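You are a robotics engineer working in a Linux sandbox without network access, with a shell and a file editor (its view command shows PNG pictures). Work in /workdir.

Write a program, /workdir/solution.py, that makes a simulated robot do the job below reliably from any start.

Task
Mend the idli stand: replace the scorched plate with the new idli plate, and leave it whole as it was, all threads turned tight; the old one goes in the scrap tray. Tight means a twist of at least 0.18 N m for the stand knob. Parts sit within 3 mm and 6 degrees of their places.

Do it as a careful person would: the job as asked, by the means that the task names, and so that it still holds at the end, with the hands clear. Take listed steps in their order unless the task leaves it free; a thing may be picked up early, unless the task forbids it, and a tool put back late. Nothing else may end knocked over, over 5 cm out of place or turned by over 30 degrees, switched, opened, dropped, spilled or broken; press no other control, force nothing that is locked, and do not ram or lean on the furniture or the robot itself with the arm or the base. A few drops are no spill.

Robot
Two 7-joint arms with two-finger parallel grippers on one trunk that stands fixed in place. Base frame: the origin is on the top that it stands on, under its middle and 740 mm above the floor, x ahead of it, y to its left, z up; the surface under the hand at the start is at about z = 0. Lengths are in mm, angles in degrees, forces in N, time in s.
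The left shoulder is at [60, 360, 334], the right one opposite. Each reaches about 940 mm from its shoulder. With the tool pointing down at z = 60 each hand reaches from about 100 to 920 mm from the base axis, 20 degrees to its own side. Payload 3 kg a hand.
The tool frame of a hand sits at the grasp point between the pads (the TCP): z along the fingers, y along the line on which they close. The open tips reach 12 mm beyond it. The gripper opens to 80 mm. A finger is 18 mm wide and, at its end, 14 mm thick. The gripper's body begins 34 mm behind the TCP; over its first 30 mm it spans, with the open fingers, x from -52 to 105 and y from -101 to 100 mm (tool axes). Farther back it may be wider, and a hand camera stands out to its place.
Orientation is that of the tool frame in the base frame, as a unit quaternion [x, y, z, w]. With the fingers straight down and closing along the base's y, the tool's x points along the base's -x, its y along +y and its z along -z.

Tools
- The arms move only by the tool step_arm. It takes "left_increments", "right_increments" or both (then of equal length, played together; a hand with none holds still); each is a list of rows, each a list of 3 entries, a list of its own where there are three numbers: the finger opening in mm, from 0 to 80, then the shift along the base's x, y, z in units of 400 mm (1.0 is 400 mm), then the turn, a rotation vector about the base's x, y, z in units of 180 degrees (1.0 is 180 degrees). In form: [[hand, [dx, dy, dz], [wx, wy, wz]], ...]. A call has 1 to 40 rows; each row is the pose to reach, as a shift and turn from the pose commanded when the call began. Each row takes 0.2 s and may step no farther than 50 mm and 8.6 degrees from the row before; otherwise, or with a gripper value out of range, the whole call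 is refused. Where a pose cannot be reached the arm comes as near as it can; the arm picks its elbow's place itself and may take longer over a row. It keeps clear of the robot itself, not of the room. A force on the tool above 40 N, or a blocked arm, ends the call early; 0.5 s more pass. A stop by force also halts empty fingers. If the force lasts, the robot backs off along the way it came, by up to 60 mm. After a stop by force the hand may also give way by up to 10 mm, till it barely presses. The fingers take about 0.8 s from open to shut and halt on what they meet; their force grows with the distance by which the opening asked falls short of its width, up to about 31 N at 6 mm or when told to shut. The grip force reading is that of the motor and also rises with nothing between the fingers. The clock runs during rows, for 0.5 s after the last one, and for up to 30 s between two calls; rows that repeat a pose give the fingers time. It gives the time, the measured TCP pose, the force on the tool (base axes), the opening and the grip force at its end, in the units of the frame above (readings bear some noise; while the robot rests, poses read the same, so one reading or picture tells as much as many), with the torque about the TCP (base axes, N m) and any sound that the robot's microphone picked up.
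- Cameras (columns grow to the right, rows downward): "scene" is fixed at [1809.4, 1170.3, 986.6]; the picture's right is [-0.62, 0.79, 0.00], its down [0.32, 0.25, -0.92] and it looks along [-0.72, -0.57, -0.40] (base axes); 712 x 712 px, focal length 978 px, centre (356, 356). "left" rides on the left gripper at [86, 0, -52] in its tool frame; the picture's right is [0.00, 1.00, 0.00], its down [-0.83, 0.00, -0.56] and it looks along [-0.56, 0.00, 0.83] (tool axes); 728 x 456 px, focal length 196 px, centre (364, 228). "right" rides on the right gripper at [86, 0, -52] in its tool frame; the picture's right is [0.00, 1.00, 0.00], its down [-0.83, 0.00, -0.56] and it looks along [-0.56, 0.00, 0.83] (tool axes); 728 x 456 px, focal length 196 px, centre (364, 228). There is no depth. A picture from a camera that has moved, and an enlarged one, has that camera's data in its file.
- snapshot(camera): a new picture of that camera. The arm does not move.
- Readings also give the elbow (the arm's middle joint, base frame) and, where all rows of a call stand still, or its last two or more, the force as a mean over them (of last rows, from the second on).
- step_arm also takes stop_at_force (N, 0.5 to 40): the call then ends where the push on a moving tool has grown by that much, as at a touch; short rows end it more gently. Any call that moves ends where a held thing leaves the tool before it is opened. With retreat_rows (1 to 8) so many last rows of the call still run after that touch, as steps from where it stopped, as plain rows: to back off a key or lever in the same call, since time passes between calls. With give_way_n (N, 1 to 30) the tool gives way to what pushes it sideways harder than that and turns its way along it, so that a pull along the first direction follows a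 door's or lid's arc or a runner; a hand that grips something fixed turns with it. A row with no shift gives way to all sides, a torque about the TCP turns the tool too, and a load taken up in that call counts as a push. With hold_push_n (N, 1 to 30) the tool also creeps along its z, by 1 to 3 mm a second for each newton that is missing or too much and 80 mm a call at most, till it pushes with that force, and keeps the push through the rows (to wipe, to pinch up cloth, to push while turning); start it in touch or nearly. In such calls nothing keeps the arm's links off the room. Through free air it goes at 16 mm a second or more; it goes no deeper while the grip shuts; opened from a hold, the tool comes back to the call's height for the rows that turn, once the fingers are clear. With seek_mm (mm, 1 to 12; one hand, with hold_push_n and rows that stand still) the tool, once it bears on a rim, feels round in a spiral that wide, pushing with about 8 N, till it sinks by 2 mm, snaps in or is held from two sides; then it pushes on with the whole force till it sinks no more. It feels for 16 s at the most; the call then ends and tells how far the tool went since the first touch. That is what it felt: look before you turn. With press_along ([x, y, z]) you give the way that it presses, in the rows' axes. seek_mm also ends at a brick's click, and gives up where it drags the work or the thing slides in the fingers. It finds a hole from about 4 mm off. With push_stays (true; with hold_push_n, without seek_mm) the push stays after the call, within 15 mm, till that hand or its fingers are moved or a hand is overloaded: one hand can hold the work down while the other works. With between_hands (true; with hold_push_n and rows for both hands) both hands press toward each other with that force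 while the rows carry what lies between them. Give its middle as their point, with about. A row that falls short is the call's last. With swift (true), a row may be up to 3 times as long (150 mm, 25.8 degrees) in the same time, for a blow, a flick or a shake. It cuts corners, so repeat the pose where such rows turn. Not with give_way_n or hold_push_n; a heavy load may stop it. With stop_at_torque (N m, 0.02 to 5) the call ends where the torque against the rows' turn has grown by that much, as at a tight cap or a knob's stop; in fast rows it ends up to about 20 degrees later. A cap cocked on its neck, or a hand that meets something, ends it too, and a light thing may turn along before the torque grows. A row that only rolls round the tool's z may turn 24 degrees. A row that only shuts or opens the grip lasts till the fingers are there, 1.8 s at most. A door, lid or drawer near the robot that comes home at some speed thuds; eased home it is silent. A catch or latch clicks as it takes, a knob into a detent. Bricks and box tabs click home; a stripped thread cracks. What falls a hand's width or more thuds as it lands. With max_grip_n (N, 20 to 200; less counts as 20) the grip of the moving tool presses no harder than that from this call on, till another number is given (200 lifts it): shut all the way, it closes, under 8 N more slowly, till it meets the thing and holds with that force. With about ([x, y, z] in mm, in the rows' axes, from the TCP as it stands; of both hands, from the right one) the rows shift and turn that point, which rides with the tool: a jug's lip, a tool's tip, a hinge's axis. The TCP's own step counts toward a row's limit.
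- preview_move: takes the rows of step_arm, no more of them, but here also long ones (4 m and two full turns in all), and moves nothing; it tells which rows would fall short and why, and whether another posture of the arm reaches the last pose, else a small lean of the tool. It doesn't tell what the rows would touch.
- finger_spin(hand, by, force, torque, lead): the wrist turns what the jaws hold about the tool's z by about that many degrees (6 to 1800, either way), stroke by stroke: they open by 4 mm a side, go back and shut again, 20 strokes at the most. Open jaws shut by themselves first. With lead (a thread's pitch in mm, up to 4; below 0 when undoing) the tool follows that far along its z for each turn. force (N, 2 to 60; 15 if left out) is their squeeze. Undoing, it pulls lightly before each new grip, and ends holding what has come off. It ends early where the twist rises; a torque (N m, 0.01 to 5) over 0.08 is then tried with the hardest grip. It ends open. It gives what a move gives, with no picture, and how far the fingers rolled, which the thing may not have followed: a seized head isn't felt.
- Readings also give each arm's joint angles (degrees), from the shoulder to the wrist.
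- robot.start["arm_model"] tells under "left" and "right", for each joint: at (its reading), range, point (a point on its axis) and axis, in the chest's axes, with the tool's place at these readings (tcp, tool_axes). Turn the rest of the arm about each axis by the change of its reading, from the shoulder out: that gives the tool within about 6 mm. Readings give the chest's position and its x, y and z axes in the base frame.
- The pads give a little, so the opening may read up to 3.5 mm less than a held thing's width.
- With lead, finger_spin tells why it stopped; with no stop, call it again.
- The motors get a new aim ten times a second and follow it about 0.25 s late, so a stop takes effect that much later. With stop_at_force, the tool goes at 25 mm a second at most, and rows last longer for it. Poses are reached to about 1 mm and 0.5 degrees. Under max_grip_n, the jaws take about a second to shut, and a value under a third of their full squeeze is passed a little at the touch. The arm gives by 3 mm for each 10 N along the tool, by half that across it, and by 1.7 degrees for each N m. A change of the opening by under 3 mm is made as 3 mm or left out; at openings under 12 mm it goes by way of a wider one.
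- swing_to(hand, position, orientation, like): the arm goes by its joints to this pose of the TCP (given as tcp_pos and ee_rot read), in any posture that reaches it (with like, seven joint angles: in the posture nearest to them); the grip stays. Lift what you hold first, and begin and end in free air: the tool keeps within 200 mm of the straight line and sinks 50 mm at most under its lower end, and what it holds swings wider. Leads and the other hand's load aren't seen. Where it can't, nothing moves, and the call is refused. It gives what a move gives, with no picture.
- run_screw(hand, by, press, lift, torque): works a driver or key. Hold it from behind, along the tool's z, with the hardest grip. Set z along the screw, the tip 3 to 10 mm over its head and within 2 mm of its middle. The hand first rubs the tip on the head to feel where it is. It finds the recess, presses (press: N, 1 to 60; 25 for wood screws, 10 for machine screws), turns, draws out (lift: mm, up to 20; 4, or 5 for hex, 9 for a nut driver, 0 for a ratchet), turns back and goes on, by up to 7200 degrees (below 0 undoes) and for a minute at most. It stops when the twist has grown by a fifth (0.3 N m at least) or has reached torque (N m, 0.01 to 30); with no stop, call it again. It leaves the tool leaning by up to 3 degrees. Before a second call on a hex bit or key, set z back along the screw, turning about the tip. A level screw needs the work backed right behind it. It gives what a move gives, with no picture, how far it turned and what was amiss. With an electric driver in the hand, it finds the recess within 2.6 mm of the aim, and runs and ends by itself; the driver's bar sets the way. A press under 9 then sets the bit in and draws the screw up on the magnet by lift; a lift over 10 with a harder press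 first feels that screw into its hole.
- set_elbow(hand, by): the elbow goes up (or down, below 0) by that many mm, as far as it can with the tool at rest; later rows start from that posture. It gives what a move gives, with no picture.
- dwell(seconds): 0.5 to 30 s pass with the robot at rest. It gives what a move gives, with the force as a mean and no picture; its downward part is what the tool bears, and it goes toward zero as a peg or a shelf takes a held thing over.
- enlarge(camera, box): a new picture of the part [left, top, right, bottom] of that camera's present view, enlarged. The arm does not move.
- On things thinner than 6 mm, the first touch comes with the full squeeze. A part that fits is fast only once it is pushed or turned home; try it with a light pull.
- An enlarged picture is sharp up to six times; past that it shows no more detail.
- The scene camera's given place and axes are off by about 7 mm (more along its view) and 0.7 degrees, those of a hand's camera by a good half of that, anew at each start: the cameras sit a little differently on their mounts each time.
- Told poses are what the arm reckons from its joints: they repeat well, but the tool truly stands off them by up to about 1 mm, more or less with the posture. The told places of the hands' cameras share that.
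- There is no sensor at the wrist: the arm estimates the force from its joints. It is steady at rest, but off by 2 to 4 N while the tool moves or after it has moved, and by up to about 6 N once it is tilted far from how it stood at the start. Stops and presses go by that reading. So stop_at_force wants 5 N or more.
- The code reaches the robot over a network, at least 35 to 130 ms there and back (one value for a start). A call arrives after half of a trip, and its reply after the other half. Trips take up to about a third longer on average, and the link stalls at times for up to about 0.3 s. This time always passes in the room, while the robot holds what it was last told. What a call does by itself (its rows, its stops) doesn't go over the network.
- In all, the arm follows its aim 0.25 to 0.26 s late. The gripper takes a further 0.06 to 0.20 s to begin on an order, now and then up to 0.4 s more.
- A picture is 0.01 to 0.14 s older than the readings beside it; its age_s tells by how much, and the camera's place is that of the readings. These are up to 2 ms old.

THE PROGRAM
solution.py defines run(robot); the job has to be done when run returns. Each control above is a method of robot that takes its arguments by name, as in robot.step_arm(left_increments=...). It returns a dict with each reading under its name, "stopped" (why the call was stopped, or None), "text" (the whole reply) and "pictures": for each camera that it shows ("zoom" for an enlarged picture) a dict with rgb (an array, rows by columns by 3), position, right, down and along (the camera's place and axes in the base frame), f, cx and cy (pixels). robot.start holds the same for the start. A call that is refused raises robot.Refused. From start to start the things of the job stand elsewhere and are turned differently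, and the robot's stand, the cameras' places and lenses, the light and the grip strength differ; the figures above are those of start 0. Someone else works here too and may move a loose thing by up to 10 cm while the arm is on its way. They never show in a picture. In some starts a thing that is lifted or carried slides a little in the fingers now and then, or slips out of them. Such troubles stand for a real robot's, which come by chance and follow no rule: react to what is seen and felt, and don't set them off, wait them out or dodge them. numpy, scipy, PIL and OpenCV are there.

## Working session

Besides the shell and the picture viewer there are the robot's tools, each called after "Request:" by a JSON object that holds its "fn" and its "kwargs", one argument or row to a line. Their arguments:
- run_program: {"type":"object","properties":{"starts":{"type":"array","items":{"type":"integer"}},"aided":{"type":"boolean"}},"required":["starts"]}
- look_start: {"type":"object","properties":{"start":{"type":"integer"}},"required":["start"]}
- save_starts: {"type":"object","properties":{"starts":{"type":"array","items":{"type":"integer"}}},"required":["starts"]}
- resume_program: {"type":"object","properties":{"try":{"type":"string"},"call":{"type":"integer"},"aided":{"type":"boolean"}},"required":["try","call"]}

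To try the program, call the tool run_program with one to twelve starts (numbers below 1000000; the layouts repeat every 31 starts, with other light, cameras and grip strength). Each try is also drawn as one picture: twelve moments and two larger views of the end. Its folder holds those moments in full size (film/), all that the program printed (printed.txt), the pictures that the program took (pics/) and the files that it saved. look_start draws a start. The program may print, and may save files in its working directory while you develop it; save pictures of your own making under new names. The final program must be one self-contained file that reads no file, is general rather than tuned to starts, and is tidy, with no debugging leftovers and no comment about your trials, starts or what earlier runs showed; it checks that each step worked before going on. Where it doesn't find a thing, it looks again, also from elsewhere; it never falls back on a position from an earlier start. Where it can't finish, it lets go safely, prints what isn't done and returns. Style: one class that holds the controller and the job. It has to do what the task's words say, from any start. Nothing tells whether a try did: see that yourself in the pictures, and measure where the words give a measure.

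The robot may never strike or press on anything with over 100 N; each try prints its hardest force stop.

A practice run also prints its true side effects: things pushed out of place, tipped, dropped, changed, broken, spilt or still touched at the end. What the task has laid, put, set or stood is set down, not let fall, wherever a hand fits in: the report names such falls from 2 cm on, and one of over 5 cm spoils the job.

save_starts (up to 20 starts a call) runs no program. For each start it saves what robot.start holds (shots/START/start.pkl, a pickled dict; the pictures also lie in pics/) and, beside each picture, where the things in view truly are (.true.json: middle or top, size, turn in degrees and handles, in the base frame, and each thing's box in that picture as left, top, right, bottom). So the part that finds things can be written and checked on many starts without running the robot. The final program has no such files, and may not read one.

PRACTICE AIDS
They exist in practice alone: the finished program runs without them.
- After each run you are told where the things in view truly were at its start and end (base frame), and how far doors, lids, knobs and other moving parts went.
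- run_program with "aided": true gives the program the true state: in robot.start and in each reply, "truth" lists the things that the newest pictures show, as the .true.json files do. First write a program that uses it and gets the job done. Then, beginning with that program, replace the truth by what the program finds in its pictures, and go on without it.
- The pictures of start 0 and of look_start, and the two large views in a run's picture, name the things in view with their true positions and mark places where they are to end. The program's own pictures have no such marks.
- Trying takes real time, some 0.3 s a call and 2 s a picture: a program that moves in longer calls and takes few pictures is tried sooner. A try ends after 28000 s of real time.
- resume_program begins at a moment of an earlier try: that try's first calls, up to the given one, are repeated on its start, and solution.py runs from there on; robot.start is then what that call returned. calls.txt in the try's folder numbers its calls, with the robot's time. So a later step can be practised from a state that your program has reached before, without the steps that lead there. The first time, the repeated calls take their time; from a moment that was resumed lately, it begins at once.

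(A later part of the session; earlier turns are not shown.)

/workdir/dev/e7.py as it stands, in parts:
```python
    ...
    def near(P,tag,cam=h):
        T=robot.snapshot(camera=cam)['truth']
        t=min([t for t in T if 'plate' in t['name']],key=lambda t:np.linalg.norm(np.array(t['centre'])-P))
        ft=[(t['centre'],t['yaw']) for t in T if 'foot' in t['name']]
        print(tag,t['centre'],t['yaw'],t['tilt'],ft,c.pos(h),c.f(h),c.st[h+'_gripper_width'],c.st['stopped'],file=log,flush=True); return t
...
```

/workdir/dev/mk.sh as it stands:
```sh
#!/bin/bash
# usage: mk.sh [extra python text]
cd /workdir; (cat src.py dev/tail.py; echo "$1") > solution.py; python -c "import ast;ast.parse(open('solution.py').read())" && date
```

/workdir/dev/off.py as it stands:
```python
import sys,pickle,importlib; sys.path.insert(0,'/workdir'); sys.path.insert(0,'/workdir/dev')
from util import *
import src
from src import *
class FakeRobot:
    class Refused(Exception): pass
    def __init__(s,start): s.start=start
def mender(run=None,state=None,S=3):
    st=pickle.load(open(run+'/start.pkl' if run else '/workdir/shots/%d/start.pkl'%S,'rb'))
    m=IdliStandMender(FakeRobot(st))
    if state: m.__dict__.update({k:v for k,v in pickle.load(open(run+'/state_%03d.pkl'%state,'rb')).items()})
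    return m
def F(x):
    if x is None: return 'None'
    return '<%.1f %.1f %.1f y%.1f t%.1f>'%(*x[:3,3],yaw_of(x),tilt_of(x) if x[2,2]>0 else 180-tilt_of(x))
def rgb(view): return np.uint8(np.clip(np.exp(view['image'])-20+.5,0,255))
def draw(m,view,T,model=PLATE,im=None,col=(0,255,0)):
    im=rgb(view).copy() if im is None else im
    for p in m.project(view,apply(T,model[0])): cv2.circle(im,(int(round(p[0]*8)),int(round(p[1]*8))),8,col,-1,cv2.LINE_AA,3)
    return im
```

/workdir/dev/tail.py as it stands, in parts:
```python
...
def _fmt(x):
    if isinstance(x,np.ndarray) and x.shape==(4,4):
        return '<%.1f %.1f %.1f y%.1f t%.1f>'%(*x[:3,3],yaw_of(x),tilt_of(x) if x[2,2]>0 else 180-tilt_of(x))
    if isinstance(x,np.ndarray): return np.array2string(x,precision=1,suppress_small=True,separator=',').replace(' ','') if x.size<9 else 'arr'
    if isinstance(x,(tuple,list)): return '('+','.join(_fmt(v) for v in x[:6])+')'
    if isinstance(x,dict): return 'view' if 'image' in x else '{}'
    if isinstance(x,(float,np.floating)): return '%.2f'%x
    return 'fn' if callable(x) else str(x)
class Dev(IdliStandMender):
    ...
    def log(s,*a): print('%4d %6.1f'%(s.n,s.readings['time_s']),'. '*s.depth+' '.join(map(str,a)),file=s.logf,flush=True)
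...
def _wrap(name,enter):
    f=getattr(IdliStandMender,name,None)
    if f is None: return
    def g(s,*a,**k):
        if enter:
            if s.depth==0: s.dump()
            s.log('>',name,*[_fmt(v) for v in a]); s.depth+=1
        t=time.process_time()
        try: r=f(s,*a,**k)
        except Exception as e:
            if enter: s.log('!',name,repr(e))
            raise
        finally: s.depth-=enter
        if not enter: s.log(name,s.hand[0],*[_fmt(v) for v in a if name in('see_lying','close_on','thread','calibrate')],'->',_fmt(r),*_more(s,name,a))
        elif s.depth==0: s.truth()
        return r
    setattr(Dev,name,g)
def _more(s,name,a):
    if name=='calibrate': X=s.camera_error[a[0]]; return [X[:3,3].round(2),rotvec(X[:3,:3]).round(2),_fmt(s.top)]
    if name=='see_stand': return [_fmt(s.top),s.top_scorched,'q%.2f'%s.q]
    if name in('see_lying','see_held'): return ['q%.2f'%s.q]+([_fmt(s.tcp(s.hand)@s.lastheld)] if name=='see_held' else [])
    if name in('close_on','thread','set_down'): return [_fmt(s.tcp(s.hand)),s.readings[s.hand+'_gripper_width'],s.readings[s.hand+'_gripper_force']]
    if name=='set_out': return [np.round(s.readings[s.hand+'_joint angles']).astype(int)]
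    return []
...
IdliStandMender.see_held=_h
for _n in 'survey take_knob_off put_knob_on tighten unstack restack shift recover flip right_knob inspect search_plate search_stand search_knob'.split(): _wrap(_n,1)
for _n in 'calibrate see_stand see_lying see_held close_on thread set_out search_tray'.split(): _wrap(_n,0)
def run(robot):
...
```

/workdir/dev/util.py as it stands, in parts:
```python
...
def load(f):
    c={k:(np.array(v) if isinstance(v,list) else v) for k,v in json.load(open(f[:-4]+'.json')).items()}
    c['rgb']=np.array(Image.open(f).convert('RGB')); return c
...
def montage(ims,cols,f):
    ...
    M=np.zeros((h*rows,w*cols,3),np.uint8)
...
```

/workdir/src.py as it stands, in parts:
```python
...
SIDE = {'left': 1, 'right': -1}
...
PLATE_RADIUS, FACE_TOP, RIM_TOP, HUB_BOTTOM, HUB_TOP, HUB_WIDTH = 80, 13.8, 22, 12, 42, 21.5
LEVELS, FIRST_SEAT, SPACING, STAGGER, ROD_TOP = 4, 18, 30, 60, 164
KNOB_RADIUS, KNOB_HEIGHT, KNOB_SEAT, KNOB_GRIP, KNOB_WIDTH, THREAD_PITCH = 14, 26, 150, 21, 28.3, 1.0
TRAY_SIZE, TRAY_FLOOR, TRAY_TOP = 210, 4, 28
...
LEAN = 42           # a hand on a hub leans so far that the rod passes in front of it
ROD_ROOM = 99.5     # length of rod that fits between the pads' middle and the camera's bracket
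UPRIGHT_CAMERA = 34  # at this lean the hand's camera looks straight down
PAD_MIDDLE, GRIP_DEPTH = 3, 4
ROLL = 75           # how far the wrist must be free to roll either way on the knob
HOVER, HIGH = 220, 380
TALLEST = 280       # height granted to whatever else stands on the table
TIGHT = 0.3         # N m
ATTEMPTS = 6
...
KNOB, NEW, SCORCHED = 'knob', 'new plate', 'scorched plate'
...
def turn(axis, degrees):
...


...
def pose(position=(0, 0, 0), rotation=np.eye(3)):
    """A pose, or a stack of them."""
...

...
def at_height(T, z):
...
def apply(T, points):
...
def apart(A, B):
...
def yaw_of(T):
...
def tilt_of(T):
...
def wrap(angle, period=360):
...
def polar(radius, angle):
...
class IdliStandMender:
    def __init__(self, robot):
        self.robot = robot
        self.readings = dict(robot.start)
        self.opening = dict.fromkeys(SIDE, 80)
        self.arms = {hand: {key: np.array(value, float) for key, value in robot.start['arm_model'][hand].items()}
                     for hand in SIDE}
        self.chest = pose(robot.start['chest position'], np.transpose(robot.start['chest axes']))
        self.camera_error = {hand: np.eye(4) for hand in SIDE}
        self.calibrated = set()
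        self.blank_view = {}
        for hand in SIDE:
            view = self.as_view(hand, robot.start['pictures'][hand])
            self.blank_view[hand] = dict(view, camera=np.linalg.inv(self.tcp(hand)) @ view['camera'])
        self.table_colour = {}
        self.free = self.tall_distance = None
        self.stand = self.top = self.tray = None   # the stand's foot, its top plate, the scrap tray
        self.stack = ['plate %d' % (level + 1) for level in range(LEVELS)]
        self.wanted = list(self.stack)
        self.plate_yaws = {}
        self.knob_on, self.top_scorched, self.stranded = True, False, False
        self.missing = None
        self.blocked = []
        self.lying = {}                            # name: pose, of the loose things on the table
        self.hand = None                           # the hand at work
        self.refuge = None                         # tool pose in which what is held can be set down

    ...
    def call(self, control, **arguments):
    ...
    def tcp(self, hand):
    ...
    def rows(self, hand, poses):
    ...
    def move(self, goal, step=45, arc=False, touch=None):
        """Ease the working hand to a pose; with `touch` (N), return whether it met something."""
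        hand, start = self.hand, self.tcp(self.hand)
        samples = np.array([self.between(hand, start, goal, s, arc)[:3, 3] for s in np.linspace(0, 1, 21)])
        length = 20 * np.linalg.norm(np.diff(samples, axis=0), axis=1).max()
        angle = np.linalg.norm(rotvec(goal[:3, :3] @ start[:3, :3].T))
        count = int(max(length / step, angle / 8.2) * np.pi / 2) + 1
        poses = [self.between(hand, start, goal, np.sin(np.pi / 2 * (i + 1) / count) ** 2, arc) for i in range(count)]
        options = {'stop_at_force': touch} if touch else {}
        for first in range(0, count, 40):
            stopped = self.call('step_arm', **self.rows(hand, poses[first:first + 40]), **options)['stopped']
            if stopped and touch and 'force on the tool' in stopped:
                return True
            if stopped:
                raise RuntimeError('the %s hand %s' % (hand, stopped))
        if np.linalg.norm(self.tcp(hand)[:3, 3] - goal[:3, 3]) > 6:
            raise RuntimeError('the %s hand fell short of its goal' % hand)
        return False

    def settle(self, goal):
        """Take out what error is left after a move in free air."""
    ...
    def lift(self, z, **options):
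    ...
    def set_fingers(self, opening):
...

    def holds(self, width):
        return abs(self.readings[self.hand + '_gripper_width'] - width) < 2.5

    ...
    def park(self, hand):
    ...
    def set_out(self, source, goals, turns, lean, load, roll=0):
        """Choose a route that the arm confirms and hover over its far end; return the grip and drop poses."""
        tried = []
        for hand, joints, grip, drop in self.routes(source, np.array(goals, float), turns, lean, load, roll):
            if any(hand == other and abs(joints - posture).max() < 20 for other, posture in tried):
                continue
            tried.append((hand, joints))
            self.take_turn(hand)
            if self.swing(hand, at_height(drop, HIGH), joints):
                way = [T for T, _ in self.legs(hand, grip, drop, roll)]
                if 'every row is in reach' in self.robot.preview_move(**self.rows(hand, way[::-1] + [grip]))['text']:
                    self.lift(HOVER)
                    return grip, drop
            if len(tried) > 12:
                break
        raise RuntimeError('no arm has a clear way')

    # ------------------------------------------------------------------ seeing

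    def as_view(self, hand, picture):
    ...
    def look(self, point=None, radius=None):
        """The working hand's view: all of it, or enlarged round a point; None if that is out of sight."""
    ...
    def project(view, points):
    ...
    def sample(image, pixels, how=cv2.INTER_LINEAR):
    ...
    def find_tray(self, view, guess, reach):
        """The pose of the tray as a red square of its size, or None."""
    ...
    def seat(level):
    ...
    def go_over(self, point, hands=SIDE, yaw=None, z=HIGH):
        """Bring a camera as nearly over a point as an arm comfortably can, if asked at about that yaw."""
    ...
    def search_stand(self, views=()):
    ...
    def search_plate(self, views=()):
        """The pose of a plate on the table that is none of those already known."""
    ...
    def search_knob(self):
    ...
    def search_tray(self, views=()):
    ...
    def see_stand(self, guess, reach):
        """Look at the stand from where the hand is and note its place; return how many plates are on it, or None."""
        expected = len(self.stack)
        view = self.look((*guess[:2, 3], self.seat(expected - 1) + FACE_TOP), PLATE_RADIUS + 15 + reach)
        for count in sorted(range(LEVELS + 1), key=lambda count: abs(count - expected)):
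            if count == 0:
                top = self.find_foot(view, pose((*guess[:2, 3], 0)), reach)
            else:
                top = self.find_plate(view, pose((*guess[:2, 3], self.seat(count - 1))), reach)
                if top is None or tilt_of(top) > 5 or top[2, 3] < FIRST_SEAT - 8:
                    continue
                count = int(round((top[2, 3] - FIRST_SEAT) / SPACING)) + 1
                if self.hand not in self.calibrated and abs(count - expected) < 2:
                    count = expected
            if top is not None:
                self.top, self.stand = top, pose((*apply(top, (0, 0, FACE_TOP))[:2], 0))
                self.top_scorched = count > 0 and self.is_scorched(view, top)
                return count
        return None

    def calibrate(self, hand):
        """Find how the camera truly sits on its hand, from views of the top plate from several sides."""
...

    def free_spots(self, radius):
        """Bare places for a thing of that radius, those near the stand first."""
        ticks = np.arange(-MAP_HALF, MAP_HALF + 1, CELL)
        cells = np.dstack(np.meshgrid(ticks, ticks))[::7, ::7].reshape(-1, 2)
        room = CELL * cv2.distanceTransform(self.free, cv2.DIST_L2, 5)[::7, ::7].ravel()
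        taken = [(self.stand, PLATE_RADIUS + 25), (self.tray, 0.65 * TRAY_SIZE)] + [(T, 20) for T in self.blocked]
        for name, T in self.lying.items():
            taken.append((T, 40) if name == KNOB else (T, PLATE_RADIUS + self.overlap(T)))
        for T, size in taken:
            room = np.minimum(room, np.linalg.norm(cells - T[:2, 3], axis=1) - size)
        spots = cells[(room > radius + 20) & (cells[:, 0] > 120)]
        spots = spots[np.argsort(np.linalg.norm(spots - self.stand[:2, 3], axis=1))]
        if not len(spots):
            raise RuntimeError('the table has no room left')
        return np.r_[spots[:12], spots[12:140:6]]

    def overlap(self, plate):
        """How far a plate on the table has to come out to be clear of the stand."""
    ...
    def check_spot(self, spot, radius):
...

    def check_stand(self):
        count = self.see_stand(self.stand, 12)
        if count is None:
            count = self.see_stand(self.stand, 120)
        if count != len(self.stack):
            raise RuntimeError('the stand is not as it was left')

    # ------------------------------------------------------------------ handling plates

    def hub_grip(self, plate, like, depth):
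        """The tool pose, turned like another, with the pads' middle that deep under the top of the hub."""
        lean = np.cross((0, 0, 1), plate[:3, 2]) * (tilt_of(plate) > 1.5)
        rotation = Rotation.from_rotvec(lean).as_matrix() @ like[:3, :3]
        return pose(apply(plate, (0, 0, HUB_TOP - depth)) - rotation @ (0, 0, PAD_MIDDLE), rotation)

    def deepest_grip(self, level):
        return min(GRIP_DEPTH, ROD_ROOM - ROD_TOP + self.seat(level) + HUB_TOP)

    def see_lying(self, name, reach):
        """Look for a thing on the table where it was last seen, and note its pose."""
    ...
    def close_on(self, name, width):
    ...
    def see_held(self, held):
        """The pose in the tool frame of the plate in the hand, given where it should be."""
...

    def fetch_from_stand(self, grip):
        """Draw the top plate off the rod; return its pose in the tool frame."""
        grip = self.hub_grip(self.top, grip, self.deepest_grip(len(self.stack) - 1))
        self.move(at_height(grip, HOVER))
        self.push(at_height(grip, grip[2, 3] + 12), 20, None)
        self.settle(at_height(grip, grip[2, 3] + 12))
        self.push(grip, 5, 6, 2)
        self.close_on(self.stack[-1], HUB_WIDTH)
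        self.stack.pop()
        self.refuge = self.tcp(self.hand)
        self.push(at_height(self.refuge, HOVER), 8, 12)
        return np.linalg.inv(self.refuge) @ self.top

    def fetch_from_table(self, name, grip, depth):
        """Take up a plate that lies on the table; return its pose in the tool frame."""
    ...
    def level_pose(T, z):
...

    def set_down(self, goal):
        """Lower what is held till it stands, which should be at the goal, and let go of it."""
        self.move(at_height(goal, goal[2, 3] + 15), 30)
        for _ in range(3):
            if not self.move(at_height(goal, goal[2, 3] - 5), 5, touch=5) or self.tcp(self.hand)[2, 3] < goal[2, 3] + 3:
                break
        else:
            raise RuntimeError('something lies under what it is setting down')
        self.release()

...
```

```bash
cd /workdir && cp src.py dev/src_v1.py && python - <<'E'
s=open('src.py').read()
def rep(a,b,n=1):
    global s
    assert s.count(a)>=1,a
    s=s.replace(a,b)
rep("KNOB_RADIUS, KNOB_HEIGHT, KNOB_SEAT, KNOB_GRIP, KNOB_WIDTH, THREAD_PITCH = 14, 26, 150, 21, 28.3, 1.0",
    "KNOB_RADIUS, NECK_RADIUS, KNOB_HEIGHT, KNOB_WIDTH, KNOB_SEAT = 14, 9.7, 26, 28.6, 150\nTHREAD_LENGTH, THREAD_ANGLE = 6, 6 * 360")
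rep("PAD_MIDDLE, GRIP_DEPTH = 3, 4","PAD_MIDDLE, GRIP_DEPTH, KNOB_GRIP = 3, 6, 17")
rep("ROLL = 75           # how far the wrist must be free to roll either way on the knob","ROLLS = 75, 45, 22.5  # how far the wrist rolls either way on the knob: the most that it has room for")
rep("TIGHT = 0.3         # N m","PUSH = 15           # N on the knob, so that the table holds the stand against the twist\nTIGHT = 0.3         # N m, with a margin over the 0.18 asked for")
rep("""        self.plate_yaws = {}
        self.knob_on, self.top_scorched, self.stranded = True, False, False
""","""        self.yaws = []                             # the lowest plate's yaw, as each plate of the stack implied it
        self.count = None                          # plates on the stand when it was last seen
        self.top_scorched = False
        self.screwed = THREAD_ANGLE                # how far the knob is turned onto its thread; None while it is off
        self.twist_reached = None
""")
rep("        self.missing = None\n        self.blocked","        self.missing = None                        # the thing that is in the hand, or lost\n        self.blocked")

# moving
rep("""    def holds(self, width):""","""    def roll(self, angle, step, **options):
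        \"\"\"Turn the tool about its own axis, clockwise as seen from behind.\"\"\"
        start, count = self.tcp(self.hand), int(abs(angle) / step) + 1
        poses = [start @ pose(rotation=turn('z', angle * (i + 1) / count)) for i in range(count)]
        stopped = self.call('step_arm', **self.rows(self.hand, poses), **options)['stopped']
        if stopped:
            raise RuntimeError('the %s hand %s' % (self.hand, stopped))

    def holds(self, width):""")
rep("""        if np.linalg.norm(self.tcp(hand)[:3, 3] - goal[:3, 3]) > 6:""","""        if np.linalg.norm(self.tcp(hand)[:3, 3] - goal[:3, 3]) > 15:""")
rep("""\"\"\"Choose a route that the arm confirms and hover over its far end; return the grip and drop poses.\"\"\"""",
    """\"\"\"Choose a route that the arm confirms and hover over its far end; return (grip, drop), or None.\"\"\"""")
rep("""                    self.lift(HOVER)
                    return grip, drop
            if len(tried) > 12:
                break
        raise RuntimeError('no arm has a clear way')
""","""                    self.lift(HOVER)
                    self.call('dwell', seconds=0.5)
                    return grip, drop
            if len(tried) > 12:
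                break
        return None
""")
rep("""            if top is not None:
                self.top, self.stand = top, pose((*apply(top, (0, 0, FACE_TOP))[:2], 0))
""","""            if top is not None:
                if count and count == self.count:
                    self.yaws = [yaw + wrap(yaw_of(top) - yaw_of(self.top), 120) for yaw in self.yaws]
                elif 0 < count < (self.count or 0) and apart(top, self.stand) > 8:
                    self.yaws = []
                self.count, self.top, self.stand = count, top, pose((*apply(top, (0, 0, FACE_TOP))[:2], 0))
""")
rep("""    def check_stand(self):
        count = self.see_stand(self.stand, 12)
        if count is None:
            count = self.see_stand(self.stand, 120)
        if count != len(self.stack):
            raise RuntimeError('the stand is not as it was left')
""","""    def check_stand(self):
        before = self.stand
        count = self.see_stand(self.stand, 12)
        if count is None:
            count = self.see_stand(self.stand, 120)
        if count != len(self.stack) or apart(self.stand, before) > 25:
            raise RuntimeError('the stand is not as it was left')

    def see_knob_height(self):
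        \"\"\"The height of the knob's underside on or over the rod: where its dark neck ends against the steel.\"\"\"
        view = self.look((*self.stand[:2, 3], ROD_TOP), 32)
        bearing = np.angle((view['camera'] - self.stand)[:2, 3] @ [1, 1j], deg=True)
        ring = self.stand[:2, 3] + polar(NECK_RADIUS, bearing + np.arange(-60, 61, 10))
        heights = np.arange(KNOB_SEAT - 8, ROD_TOP + 25, 0.25)
        points = np.array([[(*spot, z) for spot in ring] for z in heights])
        bright = np.nan_to_num(np.median(self.sample(view['image'], self.project(view, points)).mean(2), 1), nan=9)
        bright = np.minimum(bright, bright.min() + 0.8)
        return heights[4 + (bright[:-8] - bright[8:]).argmax()]
""")
a=s.index("    def set_down(self, goal):")
s=s[:a]+'''    def lower(self, goal):
        """Go straight down till what is held bears on something, which should be at the goal."""
        for _ in range(8):
            before = self.tcp(self.hand)[2, 3]
            touched = self.move(at_height(goal, goal[2, 3] - 4), 5, touch=5)
            height = self.tcp(self.hand)[2, 3]
            if not touched or height < goal[2, 3] + 2 or before - height < 1.2:
                break
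        if height > goal[2, 3] + 15:
            raise RuntimeError('something lies under what the %s hand is setting down' % self.hand)

    def set_down(self, goal):
        self.move(at_height(goal, min(goal[2, 3] + 25, self.tcp(self.hand)[2, 3])), 30)
        self.lower(goal)
        self.release()

    def release(self):
        self.set_fingers(80)
        self.refuge = None
        self.lift(max(HOVER, self.tcp(self.hand)[2, 3]), step=30)
        self.call('dwell', seconds=0.5)

    def lay_plate(self, name, held, drop, floor):
        """Carry the held plate to the drop pose, and lay it on the table or in the tray."""
        self.refuge = drop
        held = self.see_held(held)
        plate = self.level_pose(drop @ held, floor)
        plate[:2, 3] = drop[:2, 3]
        self.move(at_height(plate @ np.linalg.inv(held), HOVER), 30, arc=True)
        self.set_down(plate @ np.linalg.inv(self.see_held(held)))
        self.lying[name] = plate
        self.see_lying(name, 25)

    def choose_place(self, source, scrap):
        """Plan the way from a point to the scrap tray or a bare spot; return grip, drop and the floor's height."""
        height = HUB_TOP - GRIP_DEPTH + PAD_MIDDLE * np.cos(np.radians(LEAN))
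        turns = np.arange(-120, 121, 30)
        route = scrap and self.set_out(source, [(*self.tray[:2, 3], TRAY_FLOOR + height)], turns, LEAN, PLATE_RADIUS)
        if route:
            grip, drop = route
            tray = self.find_tray(self.look(), self.tray, 120)
            self.tray = self.search_tray() if tray is None else tray
            if tray is None or apart(tray, drop) > 30:
                raise RuntimeError('the scrap tray has been moved')
            drop[:2, 3] = tray[:2, 3]
            return grip, drop, TRAY_FLOOR
        spots = self.free_spots(PLATE_RADIUS, self.tray if scrap else self.stand)
        for choice in (spots[:12], spots[12:140:6]):
            route = len(choice) and self.set_out(source, [(*spot, height) for spot in choice], turns, LEAN, PLATE_RADIUS)
            if route:
                self.check_spot(route[1], PLATE_RADIUS)
                return *route, 0
        raise RuntimeError('no arm has a clear way to a bare spot')

    def unstack(self):
        """Move the top plate to a bare spot or, if it is the scorched one, to the scrap tray."""
        level = len(self.stack) - 1
        scrap = level == 0 or self.stack[-1] == SCORCHED
        grip, drop, floor = self.choose_place((*self.stand[:2, 3], self.seat(level) + HUB_TOP), scrap)
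        self.move(at_height(grip, HOVER), arc=True)
        self.call('dwell', seconds=0.5)
        self.check_stand()
        if self.top_scorched:
            self.stack[-1], self.wanted[level] = SCORCHED, NEW
        if self.top_scorched == scrap:
            self.yaws.append(yaw_of(self.top) - STAGGER * level)
            self.lay_plate(self.stack[-1], self.fetch_from_stand(grip), drop, floor)
        elif scrap:
            raise RuntimeError('no plate looks scorched')

    def shift(self, name):
        """Move a plate on the table to a bare spot or, if it is the scorched one, to the scrap tray."""
        grip, drop, floor = self.choose_place(apply(self.lying[name], (0, 0, HUB_TOP)), name == SCORCHED)
        self.lay_plate(name, self.fetch_from_table(name, grip, GRIP_DEPTH), drop, floor)

    def wanted_yaw(self, level):
        """The yaw that keeps the stack's stagger, by the median of what the plates had."""
        return self.yaws[-1] + np.median(wrap(np.array(self.yaws) - self.yaws[-1], 120)) + STAGGER * level

    def restack(self):
        """Thread the next plate onto the rod."""
        level = len(self.stack)
        name = self.wanted[level]
        twist = wrap(self.wanted_yaw(level) - yaw_of(self.lying[name]), 120)
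        route = self.set_out(apply(self.lying[name], (0, 0, HUB_TOP)), [(*self.stand[:2, 3], self.seat(level) + HUB_TOP + 3)],
                             [t for t in (twist - 120, twist, twist + 120) if abs(t) < 165], LEAN, PLATE_RADIUS)
        if route is None:
            return self.shift(name)
        grip, drop = route
        self.check_stand()
        held = self.fetch_from_table(name, grip, GRIP_DEPTH if level else GRIP_DEPTH - 2)

        def seated(held):
            plate = self.level_pose(drop @ held, self.seat(level))
            plate = plate @ pose(rotation=turn('z', wrap(self.wanted_yaw(level) - yaw_of(plate), 120)))
            plate[:2, 3] = self.stand[:2, 3]
            return plate @ np.linalg.inv(held)

        held = self.see_held(held)
        self.move(at_height(seated(held), HOVER), 30, arc=True)
        goal = seated(self.see_held(held))
        self.thread(goal, ROD_TOP - self.seat(level) - HUB_BOTTOM)
        self.refuge = at_height(self.tcp(self.hand), max(goal[2, 3], LOWEST_ON_ROD + 4))
        self.push(at_height(self.refuge, self.refuge[2, 3] + 12), 10, 6, 6)
        self.lower(self.refuge)
        self.release()
        self.stack.append(name)
        self.missing = None
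        self.check_stand()

    def thread(self, goal, rise):
        """Get the held thing's bore over the tip of the rod, which it meets that far above the goal."""
        rings = [(0, 0)] + [(1.4, a) for a in range(0, 360, 60)] + [(2.8, a) for a in range(0, 360, 36)]
        for radius, angle in rings:
            over = pose((*polar(radius, angle), rise + 4)) @ goal
            self.move(over, 10)
            self.settle(over)
            self.move(at_height(over, over[2, 3] - 13), 3, touch=6)
            if self.tcp(self.hand)[2, 3] < over[2, 3] - 9:
                return
            self.lift(over[2, 3], step=5)
        raise RuntimeError('the bore does not find the rod')

    def top_error(self):
        """How far the top plate has to be turned to keep the stagger."""
        return wrap(self.wanted_yaw(len(self.stack) - 1) - yaw_of(self.top), 120)

    def align_top(self):
        """Raise the top plate a little on the rod, and turn it into place."""
        level = len(self.stack) - 1
        hub = *self.stand[:2, 3], self.seat(level) + HUB_TOP
        route = self.set_out(hub, [hub], [self.top_error()], LEAN, 0)
        if route is None:
            raise RuntimeError('no arm has a clear way to the top plate')
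        self.check_stand()
        self.grip_top(route[0])
        self.count = None
        goal = self.stand @ pose(rotation=turn('z', self.top_error())) @ np.linalg.inv(self.stand) @ self.refuge
        self.push(at_height(self.refuge, goal[2, 3] + 5), 5, 10)
        self.move(at_height(goal, goal[2, 3] + 5), 3)
        self.lower(at_height(goal, max(goal[2, 3], LOWEST_ON_ROD + 4)))
        self.release()
        self.check_stand()

    # ------------------------------------------------------------------ handling the knob

    def knob_grip(self, like):
        """The tool pose, turned like another, that grips the knob on the rod."""
        rise = THREAD_LENGTH * np.clip(1 - self.screwed / THREAD_ANGLE, 0, 1)
        return pose((*self.stand[:2, 3], KNOB_SEAT + rise + KNOB_GRIP), like[:3, :3])

    def reach_round_knob(self, grip):
        self.set_fingers(48)
        self.settle(at_height(grip, grip[2, 3] + 28))
        self.push(grip, 8, 6, 2)

    def strokes(self, way):
        """Grip the knob again and again, ready to turn it that way; yield how far the wrist can go each time."""
        knob = *self.stand[:2, 3], KNOB_SEAT + KNOB_GRIP
        for roll in ROLLS:
            route = self.set_out(knob, [knob], [0], 0, 0, roll)
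            if route:
                break
        else:
            raise RuntimeError('no arm has room to turn the knob')
        self.check_stand()
        self.reach_round_knob(self.knob_grip(route[0]))
        while True:
            grip = self.knob_grip(route[0] @ pose(rotation=turn('z', -way * roll)))
            self.set_fingers(48)
            self.roll(wrap(yaw_of(self.tcp(self.hand)) - yaw_of(grip)), 22)
            self.move(grip)
            self.set_fingers(0)
            if not self.holds(KNOB_WIDTH):
                raise RuntimeError('the fingers missed the knob')
            yield 2 * roll

    def twist(self, angle, push):
        """Turn the knob while pressing on it; return how far the stand turned along, and the torque's reading."""
        before = self.top
        self.roll(angle, 15, hold_push_n=push)
        torque = self.readings[self.hand + '_moment'][2]
        self.check_stand()
        slip = abs(wrap(yaw_of(self.top) - yaw_of(before), 120))
        self.screwed += angle - np.sign(angle) * slip
        return slip, torque

    def loosen(self):
        """Turn the knob off its thread: in short steps at first, pressing harder if the stand turns along."""
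        push = PUSH
        for stroke in self.strokes(-1):
            for angle in [15, 15, stroke - 30] if self.screwed > THREAD_ANGLE - 30 else [stroke]:
                if self.twist(-angle, push)[0] > 5:
                    push += 5
                if push > 2 * PUSH:
                    raise RuntimeError('the stand turns along with the knob')
            if self.screwed < -60:
                return self.release()

    def tighten(self):
        """Screw the knob down till the stand, pressed onto the table, turns along; measure the twist there."""
        push, running = PUSH, []
        for stroke in self.strokes(1):
            for angle in [stroke] if self.screwed + stroke < THREAD_ANGLE - 30 else [15] * round(stroke / 15):
                slip, torque = self.twist(angle, push)
                if slip < 3:
                    running.append(torque)
                elif self.see_knob_height() < KNOB_SEAT + 2:
                    twist = np.mean([torque] + [self.twist(2, push)[1] for _ in range(2)]) - np.median(running or 0)
                    if twist > TIGHT:
                        self.twist_reached = twist
                        return self.release()
                    push += 4
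                elif slip > 15:
                    raise RuntimeError('the knob binds on its thread')
                if push > 2 * PUSH or self.screwed > 1.5 * THREAD_ANGLE:
                    raise RuntimeError('the knob does not come tight')

    def take_knob_off(self):
        """Lift the unscrewed knob off the rod, and stand it on the table."""
        spots = self.free_spots(45, self.stand)
        route = self.set_out((*self.stand[:2, 3], KNOB_SEAT + KNOB_GRIP), [(*spot, KNOB_GRIP) for spot in spots[:140:4]],
                             np.arange(-60, 61, 30), 0, 20)
        if route is None:
            raise RuntimeError('no arm has a clear way for the knob')
        grip, drop = route
        self.check_spot(drop, 30)
        self.move(at_height(grip, HOVER), arc=True)
        self.call('dwell', seconds=0.5)
        self.check_stand()
        grip = self.knob_grip(grip)
        self.reach_round_knob(grip)
        self.close_on(KNOB, KNOB_WIDTH)
        self.refuge, self.missing = grip, None
        self.lift(grip[2, 3] + 6, step=3)
        self.call('dwell', seconds=0.5)
        self.check_stand()
        if self.top[2, 3] > self.seat(LEVELS - 1) + 3:
            self.screwed = 150
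            return self.set_down(grip)
        self.lift(HOVER - 10, step=8)
        self.screwed, self.missing, self.refuge = None, KNOB, drop
        self.move(at_height(drop, HOVER - 10), 30, arc=True)
        self.set_down(drop)
        self.lying[KNOB] = pose((*drop[:2, 3], 0))
        self.see_lying(KNOB, 25)

    def put_knob_on(self):
        """Set the knob on the tip of the rod."""
        route = self.set_out((*self.lying[KNOB][:2, 3], KNOB_GRIP), [(*self.stand[:2, 3], KNOB_SEAT + KNOB_GRIP)],
                             np.arange(-90, 91, 30), 0, 20)
        if route is None:
            raise RuntimeError('no arm has a clear way for the knob')
        grip, drop = route
        self.check_stand()
        self.move(at_height(grip, HOVER), arc=True)
        for z, reach in ((HOVER, 110), (110, 20)):
            self.move(at_height(grip, z))
            self.call('dwell', seconds=0.5)
            if apart(self.see_lying(KNOB, reach), grip) > 25:
                raise RuntimeError('the knob has been moved')
            grip[:2, 3] = self.lying[KNOB][:2, 3]
        self.reach_round_knob(grip)
        self.close_on(KNOB, KNOB_WIDTH)
        self.refuge = self.tcp(self.hand)
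        self.lift(HOVER - 10, step=20)
        drop[:2, 3] = self.stand[:2, 3]
        self.move(at_height(drop, HOVER - 10), 30, arc=True)
        self.move(at_height(drop, ROD_TOP + KNOB_GRIP + 15), 10)
        self.call('dwell', seconds=0.5)
        self.check_stand()
        if not self.holds(KNOB_WIDTH):
            raise RuntimeError('the knob has slipped out')
        drop[:3, 3] = *self.stand[:2, 3], self.tcp(self.hand)[2, 3] - self.see_knob_height() + KNOB_SEAT
        self.thread(drop, ROD_TOP - KNOB_SEAT)
        if self.see_knob_height() > ROD_TOP - 4:
            raise RuntimeError('the knob is not on the rod')
        self.screwed, self.missing = 0, None
        self.release()

    # ------------------------------------------------------------------ the job

    def scrapped(self):
        return SCORCHED in self.lying and apart(self.lying[SCORCHED], self.tray) < 35

    def next_step(self):
        """The step that the state of things calls for, as a method and its arguments; None when all is done."""
        if self.tall_distance is None:
            return self.survey,
        if SCORCHED not in self.lying:
            if self.screwed is not None:
                return self.loosen if self.screwed > 0 else self.take_knob_off,
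            if len(self.stack) == 1 and self.overlap(self.lying[NEW]) and tilt_of(self.lying[NEW]) > 2:
                return self.shift, NEW
            return self.unstack,
        if not self.scrapped():
            return self.shift, SCORCHED
        if self.screwed is None:
            if self.stack and abs(self.top_error()) > 3:
                return self.align_top,
            return self.restack if len(self.stack) < LEVELS else self.put_knob_on,
        return None if self.twist_reached else (self.tighten,)

    def let_go(self):
        """Set down what the hand holds where that is safe, and draw the hand back."""
        if self.refuge is not None and self.opening[self.hand] == 0 and self.readings[self.hand + '_gripper_width'] > 10:
            if apart(self.tcp(self.hand), self.refuge) > 10:
                self.lift(HOVER, step=15)
                self.move(at_height(self.refuge, HOVER), 30, arc=True)
            self.set_down(self.refuge)
        else:
            self.release()

    def recover(self):
        """Free the hand, then find the stand again, and the thing that went missing."""
        self.let_go()
        if self.tall_distance is None:
            return
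        self.go_over(self.stand[:2, 3])
        if self.see_stand(self.stand, 120) is None:
            self.search_stand()
        if self.missing == KNOB:
            self.lying[KNOB] = self.search_knob()
        elif self.missing and self.count == len(self.stack) + 1:
            self.stack.append(self.missing)
        elif self.missing:
            self.lying[self.missing] = self.search_plate()
        self.missing = None

    def mend(self):
        troubles, step = 0, self.next_step()
        for _ in range(80):
            if step is None or troubles > ATTEMPTS:
                break
            try:
                step[0](*step[1:])
                step = self.next_step()
            except (RuntimeError, self.robot.Refused) as trouble:
                print('%s: %s' % (step[0].__name__, trouble))
                troubles, step = troubles + 1, (self.recover,)
        for hand in SIDE:
            self.park(hand)
        print('done, twist %.2f' % self.twist_reached if step is None else 'NOT DONE')


def run(robot):
    IdliStandMender(robot).mend()
'''
rep("""    def fetch_from_stand(self, grip):
        \"\"\"Draw the top plate off the rod; return its pose in the tool frame.\"\"\"
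        grip = self.hub_grip(self.top, grip, self.deepest_grip(len(self.stack) - 1))
        self.move(at_height(grip, HOVER))
        self.push(at_height(grip, grip[2, 3] + 12), 20, None)
        self.settle(at_height(grip, grip[2, 3] + 12))
        self.push(grip, 5, 6, 2)
        self.close_on(self.stack[-1], HUB_WIDTH)
        self.stack.pop()
        self.refuge = self.tcp(self.hand)
        self.push(at_height(self.refuge, HOVER), 8, 12)
""","""    def grip_top(self, like):
        \"\"\"Grip the hub of the top plate, as deep as the rod allows.\"\"\"
        grip = self.hub_grip(self.top, like, GRIP_DEPTH)
        grip[2, 3] = max(grip[2, 3], LOWEST_ON_ROD)
        self.move(at_height(grip, HOVER))
        self.move(at_height(grip, grip[2, 3] + 22), 20)
        self.settle(at_height(grip, grip[2, 3] + 22))
        self.push(grip, 5, 6, 2)
        self.set_fingers(0)
        if not self.holds(HUB_WIDTH):
            raise RuntimeError('the fingers missed the hub')
        self.refuge = self.tcp(self.hand)

    def fetch_from_stand(self, grip):
        \"\"\"Draw the top plate off the rod; return its pose in the tool frame.\"\"\"
        self.grip_top(grip)
        self.missing = self.stack.pop()
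        self.push(at_height(self.refuge, HOVER), 8, 12)
""")
rep("""    def deepest_grip(self, level):
        return min(GRIP_DEPTH, ROD_ROOM - ROD_TOP + self.seat(level) + HUB_TOP)

""","")
rep("ROD_ROOM = 99.5     # length of rod that fits between the pads' middle and the camera's bracket","LOWEST_ON_ROD = 66.7  # any lower, and the rod's tip meets the camera's bracket")
rep("""    def free_spots(self, radius):
        \"\"\"Bare places for a thing of that radius, those near the stand first.\"\"\"""","""    def free_spots(self, radius, near):
        \"\"\"Bare places for a thing of that radius, the nearest first.\"\"\"""")
rep("""        spots = spots[np.argsort(np.linalg.norm(spots - self.stand[:2, 3], axis=1))]
        if not len(spots):
            raise RuntimeError('the table has no room left')
        return np.r_[spots[:12], spots[12:140:6]]
""","""        if not len(spots):
            raise RuntimeError('the table has no room left')
        return spots[np.argsort(np.linalg.norm(spots - near[:2, 3], axis=1))]
""")
open('src.py','w').write(s)
t=open('dev/tail.py').read()
t=t.replace("'survey take_knob_off put_knob_on tighten unstack","'survey loosen align_top take_knob_off put_knob_on tighten unstack")
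t=t.replace("'calibrate see_stand","'twist see_knob_height grip_top calibrate see_stand")
t=t.replace("if name in('close_on','thread','set_down')","if name in('close_on','thread','set_down','grip_top','twist')")
t=t.replace("    setattr(Dev,name,g)","    g.__name__=name; setattr(Dev,name,g)")
t=t.replace("if enter: s.log('!',name,repr(e))","if enter: s.log('!',name,repr(e),'at',[f.name for f in traceback.extract_tb(e.__traceback__) if f.name!='g'],_fmt(s.tcp(s.hand)),s.readings[s.hand+'_gripper_width'])")
open('dev/tail.py','w').write(t)
E
python - <<'E'
import sys,glob,time; sys.path.insert(0,'dev')
from off import *
run='runs/016_start3'
m=mender(run,373); m.hand='right'; m.stand=pose((366.6,229.8,0))
for f,xy in (('453',(366.6,229.8)),('459',(361.6,234))):
    v=m.as_view('right',load('runs/017_start3/pics/%s_zoom.png'%f)); m.look=lambda *a:v; m.stand=pose((*xy,0))
    print(m.see_knob_height())
fs=sorted(glob.glob('runs/022_start3/pics/*_right.png'))
m.stand=pose((366.6,229.8,0))
for f in fs[2:20:2]+fs[30::12]:
    v=m.as_view('right',load(f)); m.look=lambda *a:v
    t=time.time();c=m.see_stand(m.stand,12); print(f[-13:],c,F(m.top),m.see_knob_height(),'%.1f'%(time.time()-t))
E
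```

```text
169.0
155.75
453_right.png 4 <365.1 231.8 108.1 y60.3 t0.3> 157.25 0.2
465_right.png 4 <367.5 229.8 107.9 y59.6 t0.2> 156.0 0.1
478_right.png 4 <367.7 229.6 108.0 y59.5 t0.1> 155.25 0.1
490_right.png 4 <367.5 228.9 108.2 y58.9 t0.2> 149.0 0.1
502_right.png 4 <367.6 228.9 108.1 y58.8 t0.1> 149.0 0.1
515_right.png 4 <367.4 229.1 107.9 y58.7 t0.2> 149.0 0.1
527_right.png 4 <367.3 229.2 108.2 y58.6 t0.2> 149.0 0.1
539_right.png 4 <367.4 230.2 108.1 y57.7 t0.3> 149.25 0.1
552_right.png 4 <368.1 230.2 108.0 y57.6 t0.1> 148.75 0.1
580_right.png 4 <368.6 229.8 108.1 y57.4 t0.5> 149.0 0.1
612_right.png 4 <369.0 230.2 107.9 y56.8 t0.4> 148.75 0.1
645_right.png 4 <368.7 230.9 108.1 y44.6 t0.2> 149.0 0.1
673_right.png 4 <369.9 231.6 108.1 y7.2 t0.3> 149.0 0.1
706_right.png 4 <368.7 234.8 108.0 y106.4 t0.3> 148.75 0.1
```

```bash
cd /workdir && python - <<'E'
import sys,glob,time; sys.path.insert(0,'dev')
from off import *
m=mender('runs/016_start3',373); m.hand='right'
ims=[]
def prof(v,xy):
    st=pose((*xy,0))
    bearing = np.angle((v['camera'] - st)[:2, 3] @ [1, 1j], deg=True)
    ring = st[:2, 3] + polar(NECK_RADIUS, bearing + np.arange(-60, 61, 10))
    hs=np.arange(144,180,1.5)
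    P=np.array([[(*s,z) for s in ring] for z in hs])
    print(np.round(np.exp(np.median(m.sample(v['image'],m.project(v,P)).mean(2),1))-20).tolist())
for f in ('478','502','539','645'):
    v=m.as_view('right',load('runs/022_start3/pics/%s_right.png'%f)); prof(v,(367.5,229.5))
    ims.append(cv2.resize(rgb(v)[220:400,274:454],None,fx=2,fy=2,interpolation=cv2.INTER_CUBIC))
for f,xy in (('453',(366.6,229.8)),('459',(361.6,234))): prof(m.as_view('right',load('runs/017_start3/pics/%s_zoom.png'%f)),xy)
montage(ims,4,'/tmp/m.png')
E
```

```text
[123.0, 124.0, 126.0, 81.0, 20.0, 25.0, 23.0, 35.0, 10.0, 8.0, 7.0, 11.0, 12.0, 12.0, 12.0, 12.0, 12.0, 12.0, 12.0, 12.0, 12.0, 11.0, 11.0, 9.0]
[135.0, 135.0, 140.0, 40.0, 20.0, 22.0, 17.0, 9.0, 11.0, 11.0, 14.0, 14.0, 14.0, 14.0, 14.0, 14.0, 14.0, 13.0, 14.0, 14.0, 12.0, 13.0, 11.0, 11.0]
[93.0, 92.0, 92.0, 90.0, 11.0, 9.0, 10.0, 11.0, 13.0, 15.0, 15.0, 14.0, 15.0, 15.0, 14.0, 14.0, 15.0, 14.0, 13.0, 8.0, 8.0, 8.0, 9.0, 8.0]
[99.0, 100.0, 65.0, 11.0, 11.0, 12.0, 12.0, 17.0, 16.0, 16.0, 17.0, 17.0, 17.0, 18.0, 17.0, 18.0, 18.0, 13.0, 14.0, 17.0, 22.0, 36.0, 54.0, 61.0]
[nan, nan, nan, nan, nan, 156.0, 156.0, 163.0, 173.0, 175.0, 173.0, 169.0, 167.0, 166.0, 164.0, 159.0, 158.0, 132.0, 11.0, 12.0, 11.0, 12.0, 13.0, 12.0]
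[92.0, 93.0, 97.0, 85.0, 28.0, 33.0, 40.0, 63.0, 63.0, 12.0, 12.0, 11.0, 13.0, 13.0, 13.0, 14.0, 13.0, 13.0, 14.0, 14.0, 14.0, 13.0, 9.0, nan]
```

View /tmp/m.png

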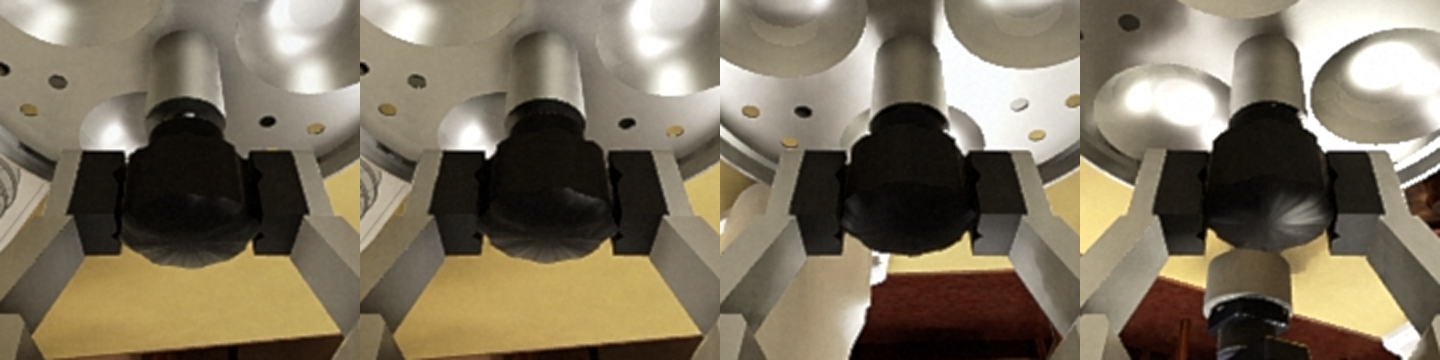

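```bash
cd /workdir && python - <<'E'
s=open('src.py').read()
def rep(a,b,n=1):
    global s
    assert s.count(a)>=1,a
    s=s.replace(a,b)
rep("def see_knob_height(self):","def see_knob_height(self, highest=ROD_TOP + 5):")
rep("heights = np.arange(KNOB_SEAT - 8, ROD_TOP + 25, 0.25)","heights = np.arange(highest, KNOB_SEAT - 8, -0.25)")
rep("""        bright = np.minimum(bright, bright.min() + 0.8)
        return heights[4 + (bright[:-8] - bright[8:]).argmax()]
""","""        return heights[6 + (bright[6:] - bright[:-6] > 0.45).argmax()]
""")
rep("self.tcp(self.hand)[2, 3] - self.see_knob_height() + KNOB_SEAT","self.tcp(self.hand)[2, 3] - self.see_knob_height(ROD_TOP + 22) + KNOB_SEAT")
rep("elif self.see_knob_height() < KNOB_SEAT + 2:","elif self.screwed > THREAD_ANGLE - 90 and self.see_knob_height() < KNOB_SEAT + 3:")
open('src.py','w').write(s)
E
dev/mk.sh
```

```text
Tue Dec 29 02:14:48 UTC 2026
```

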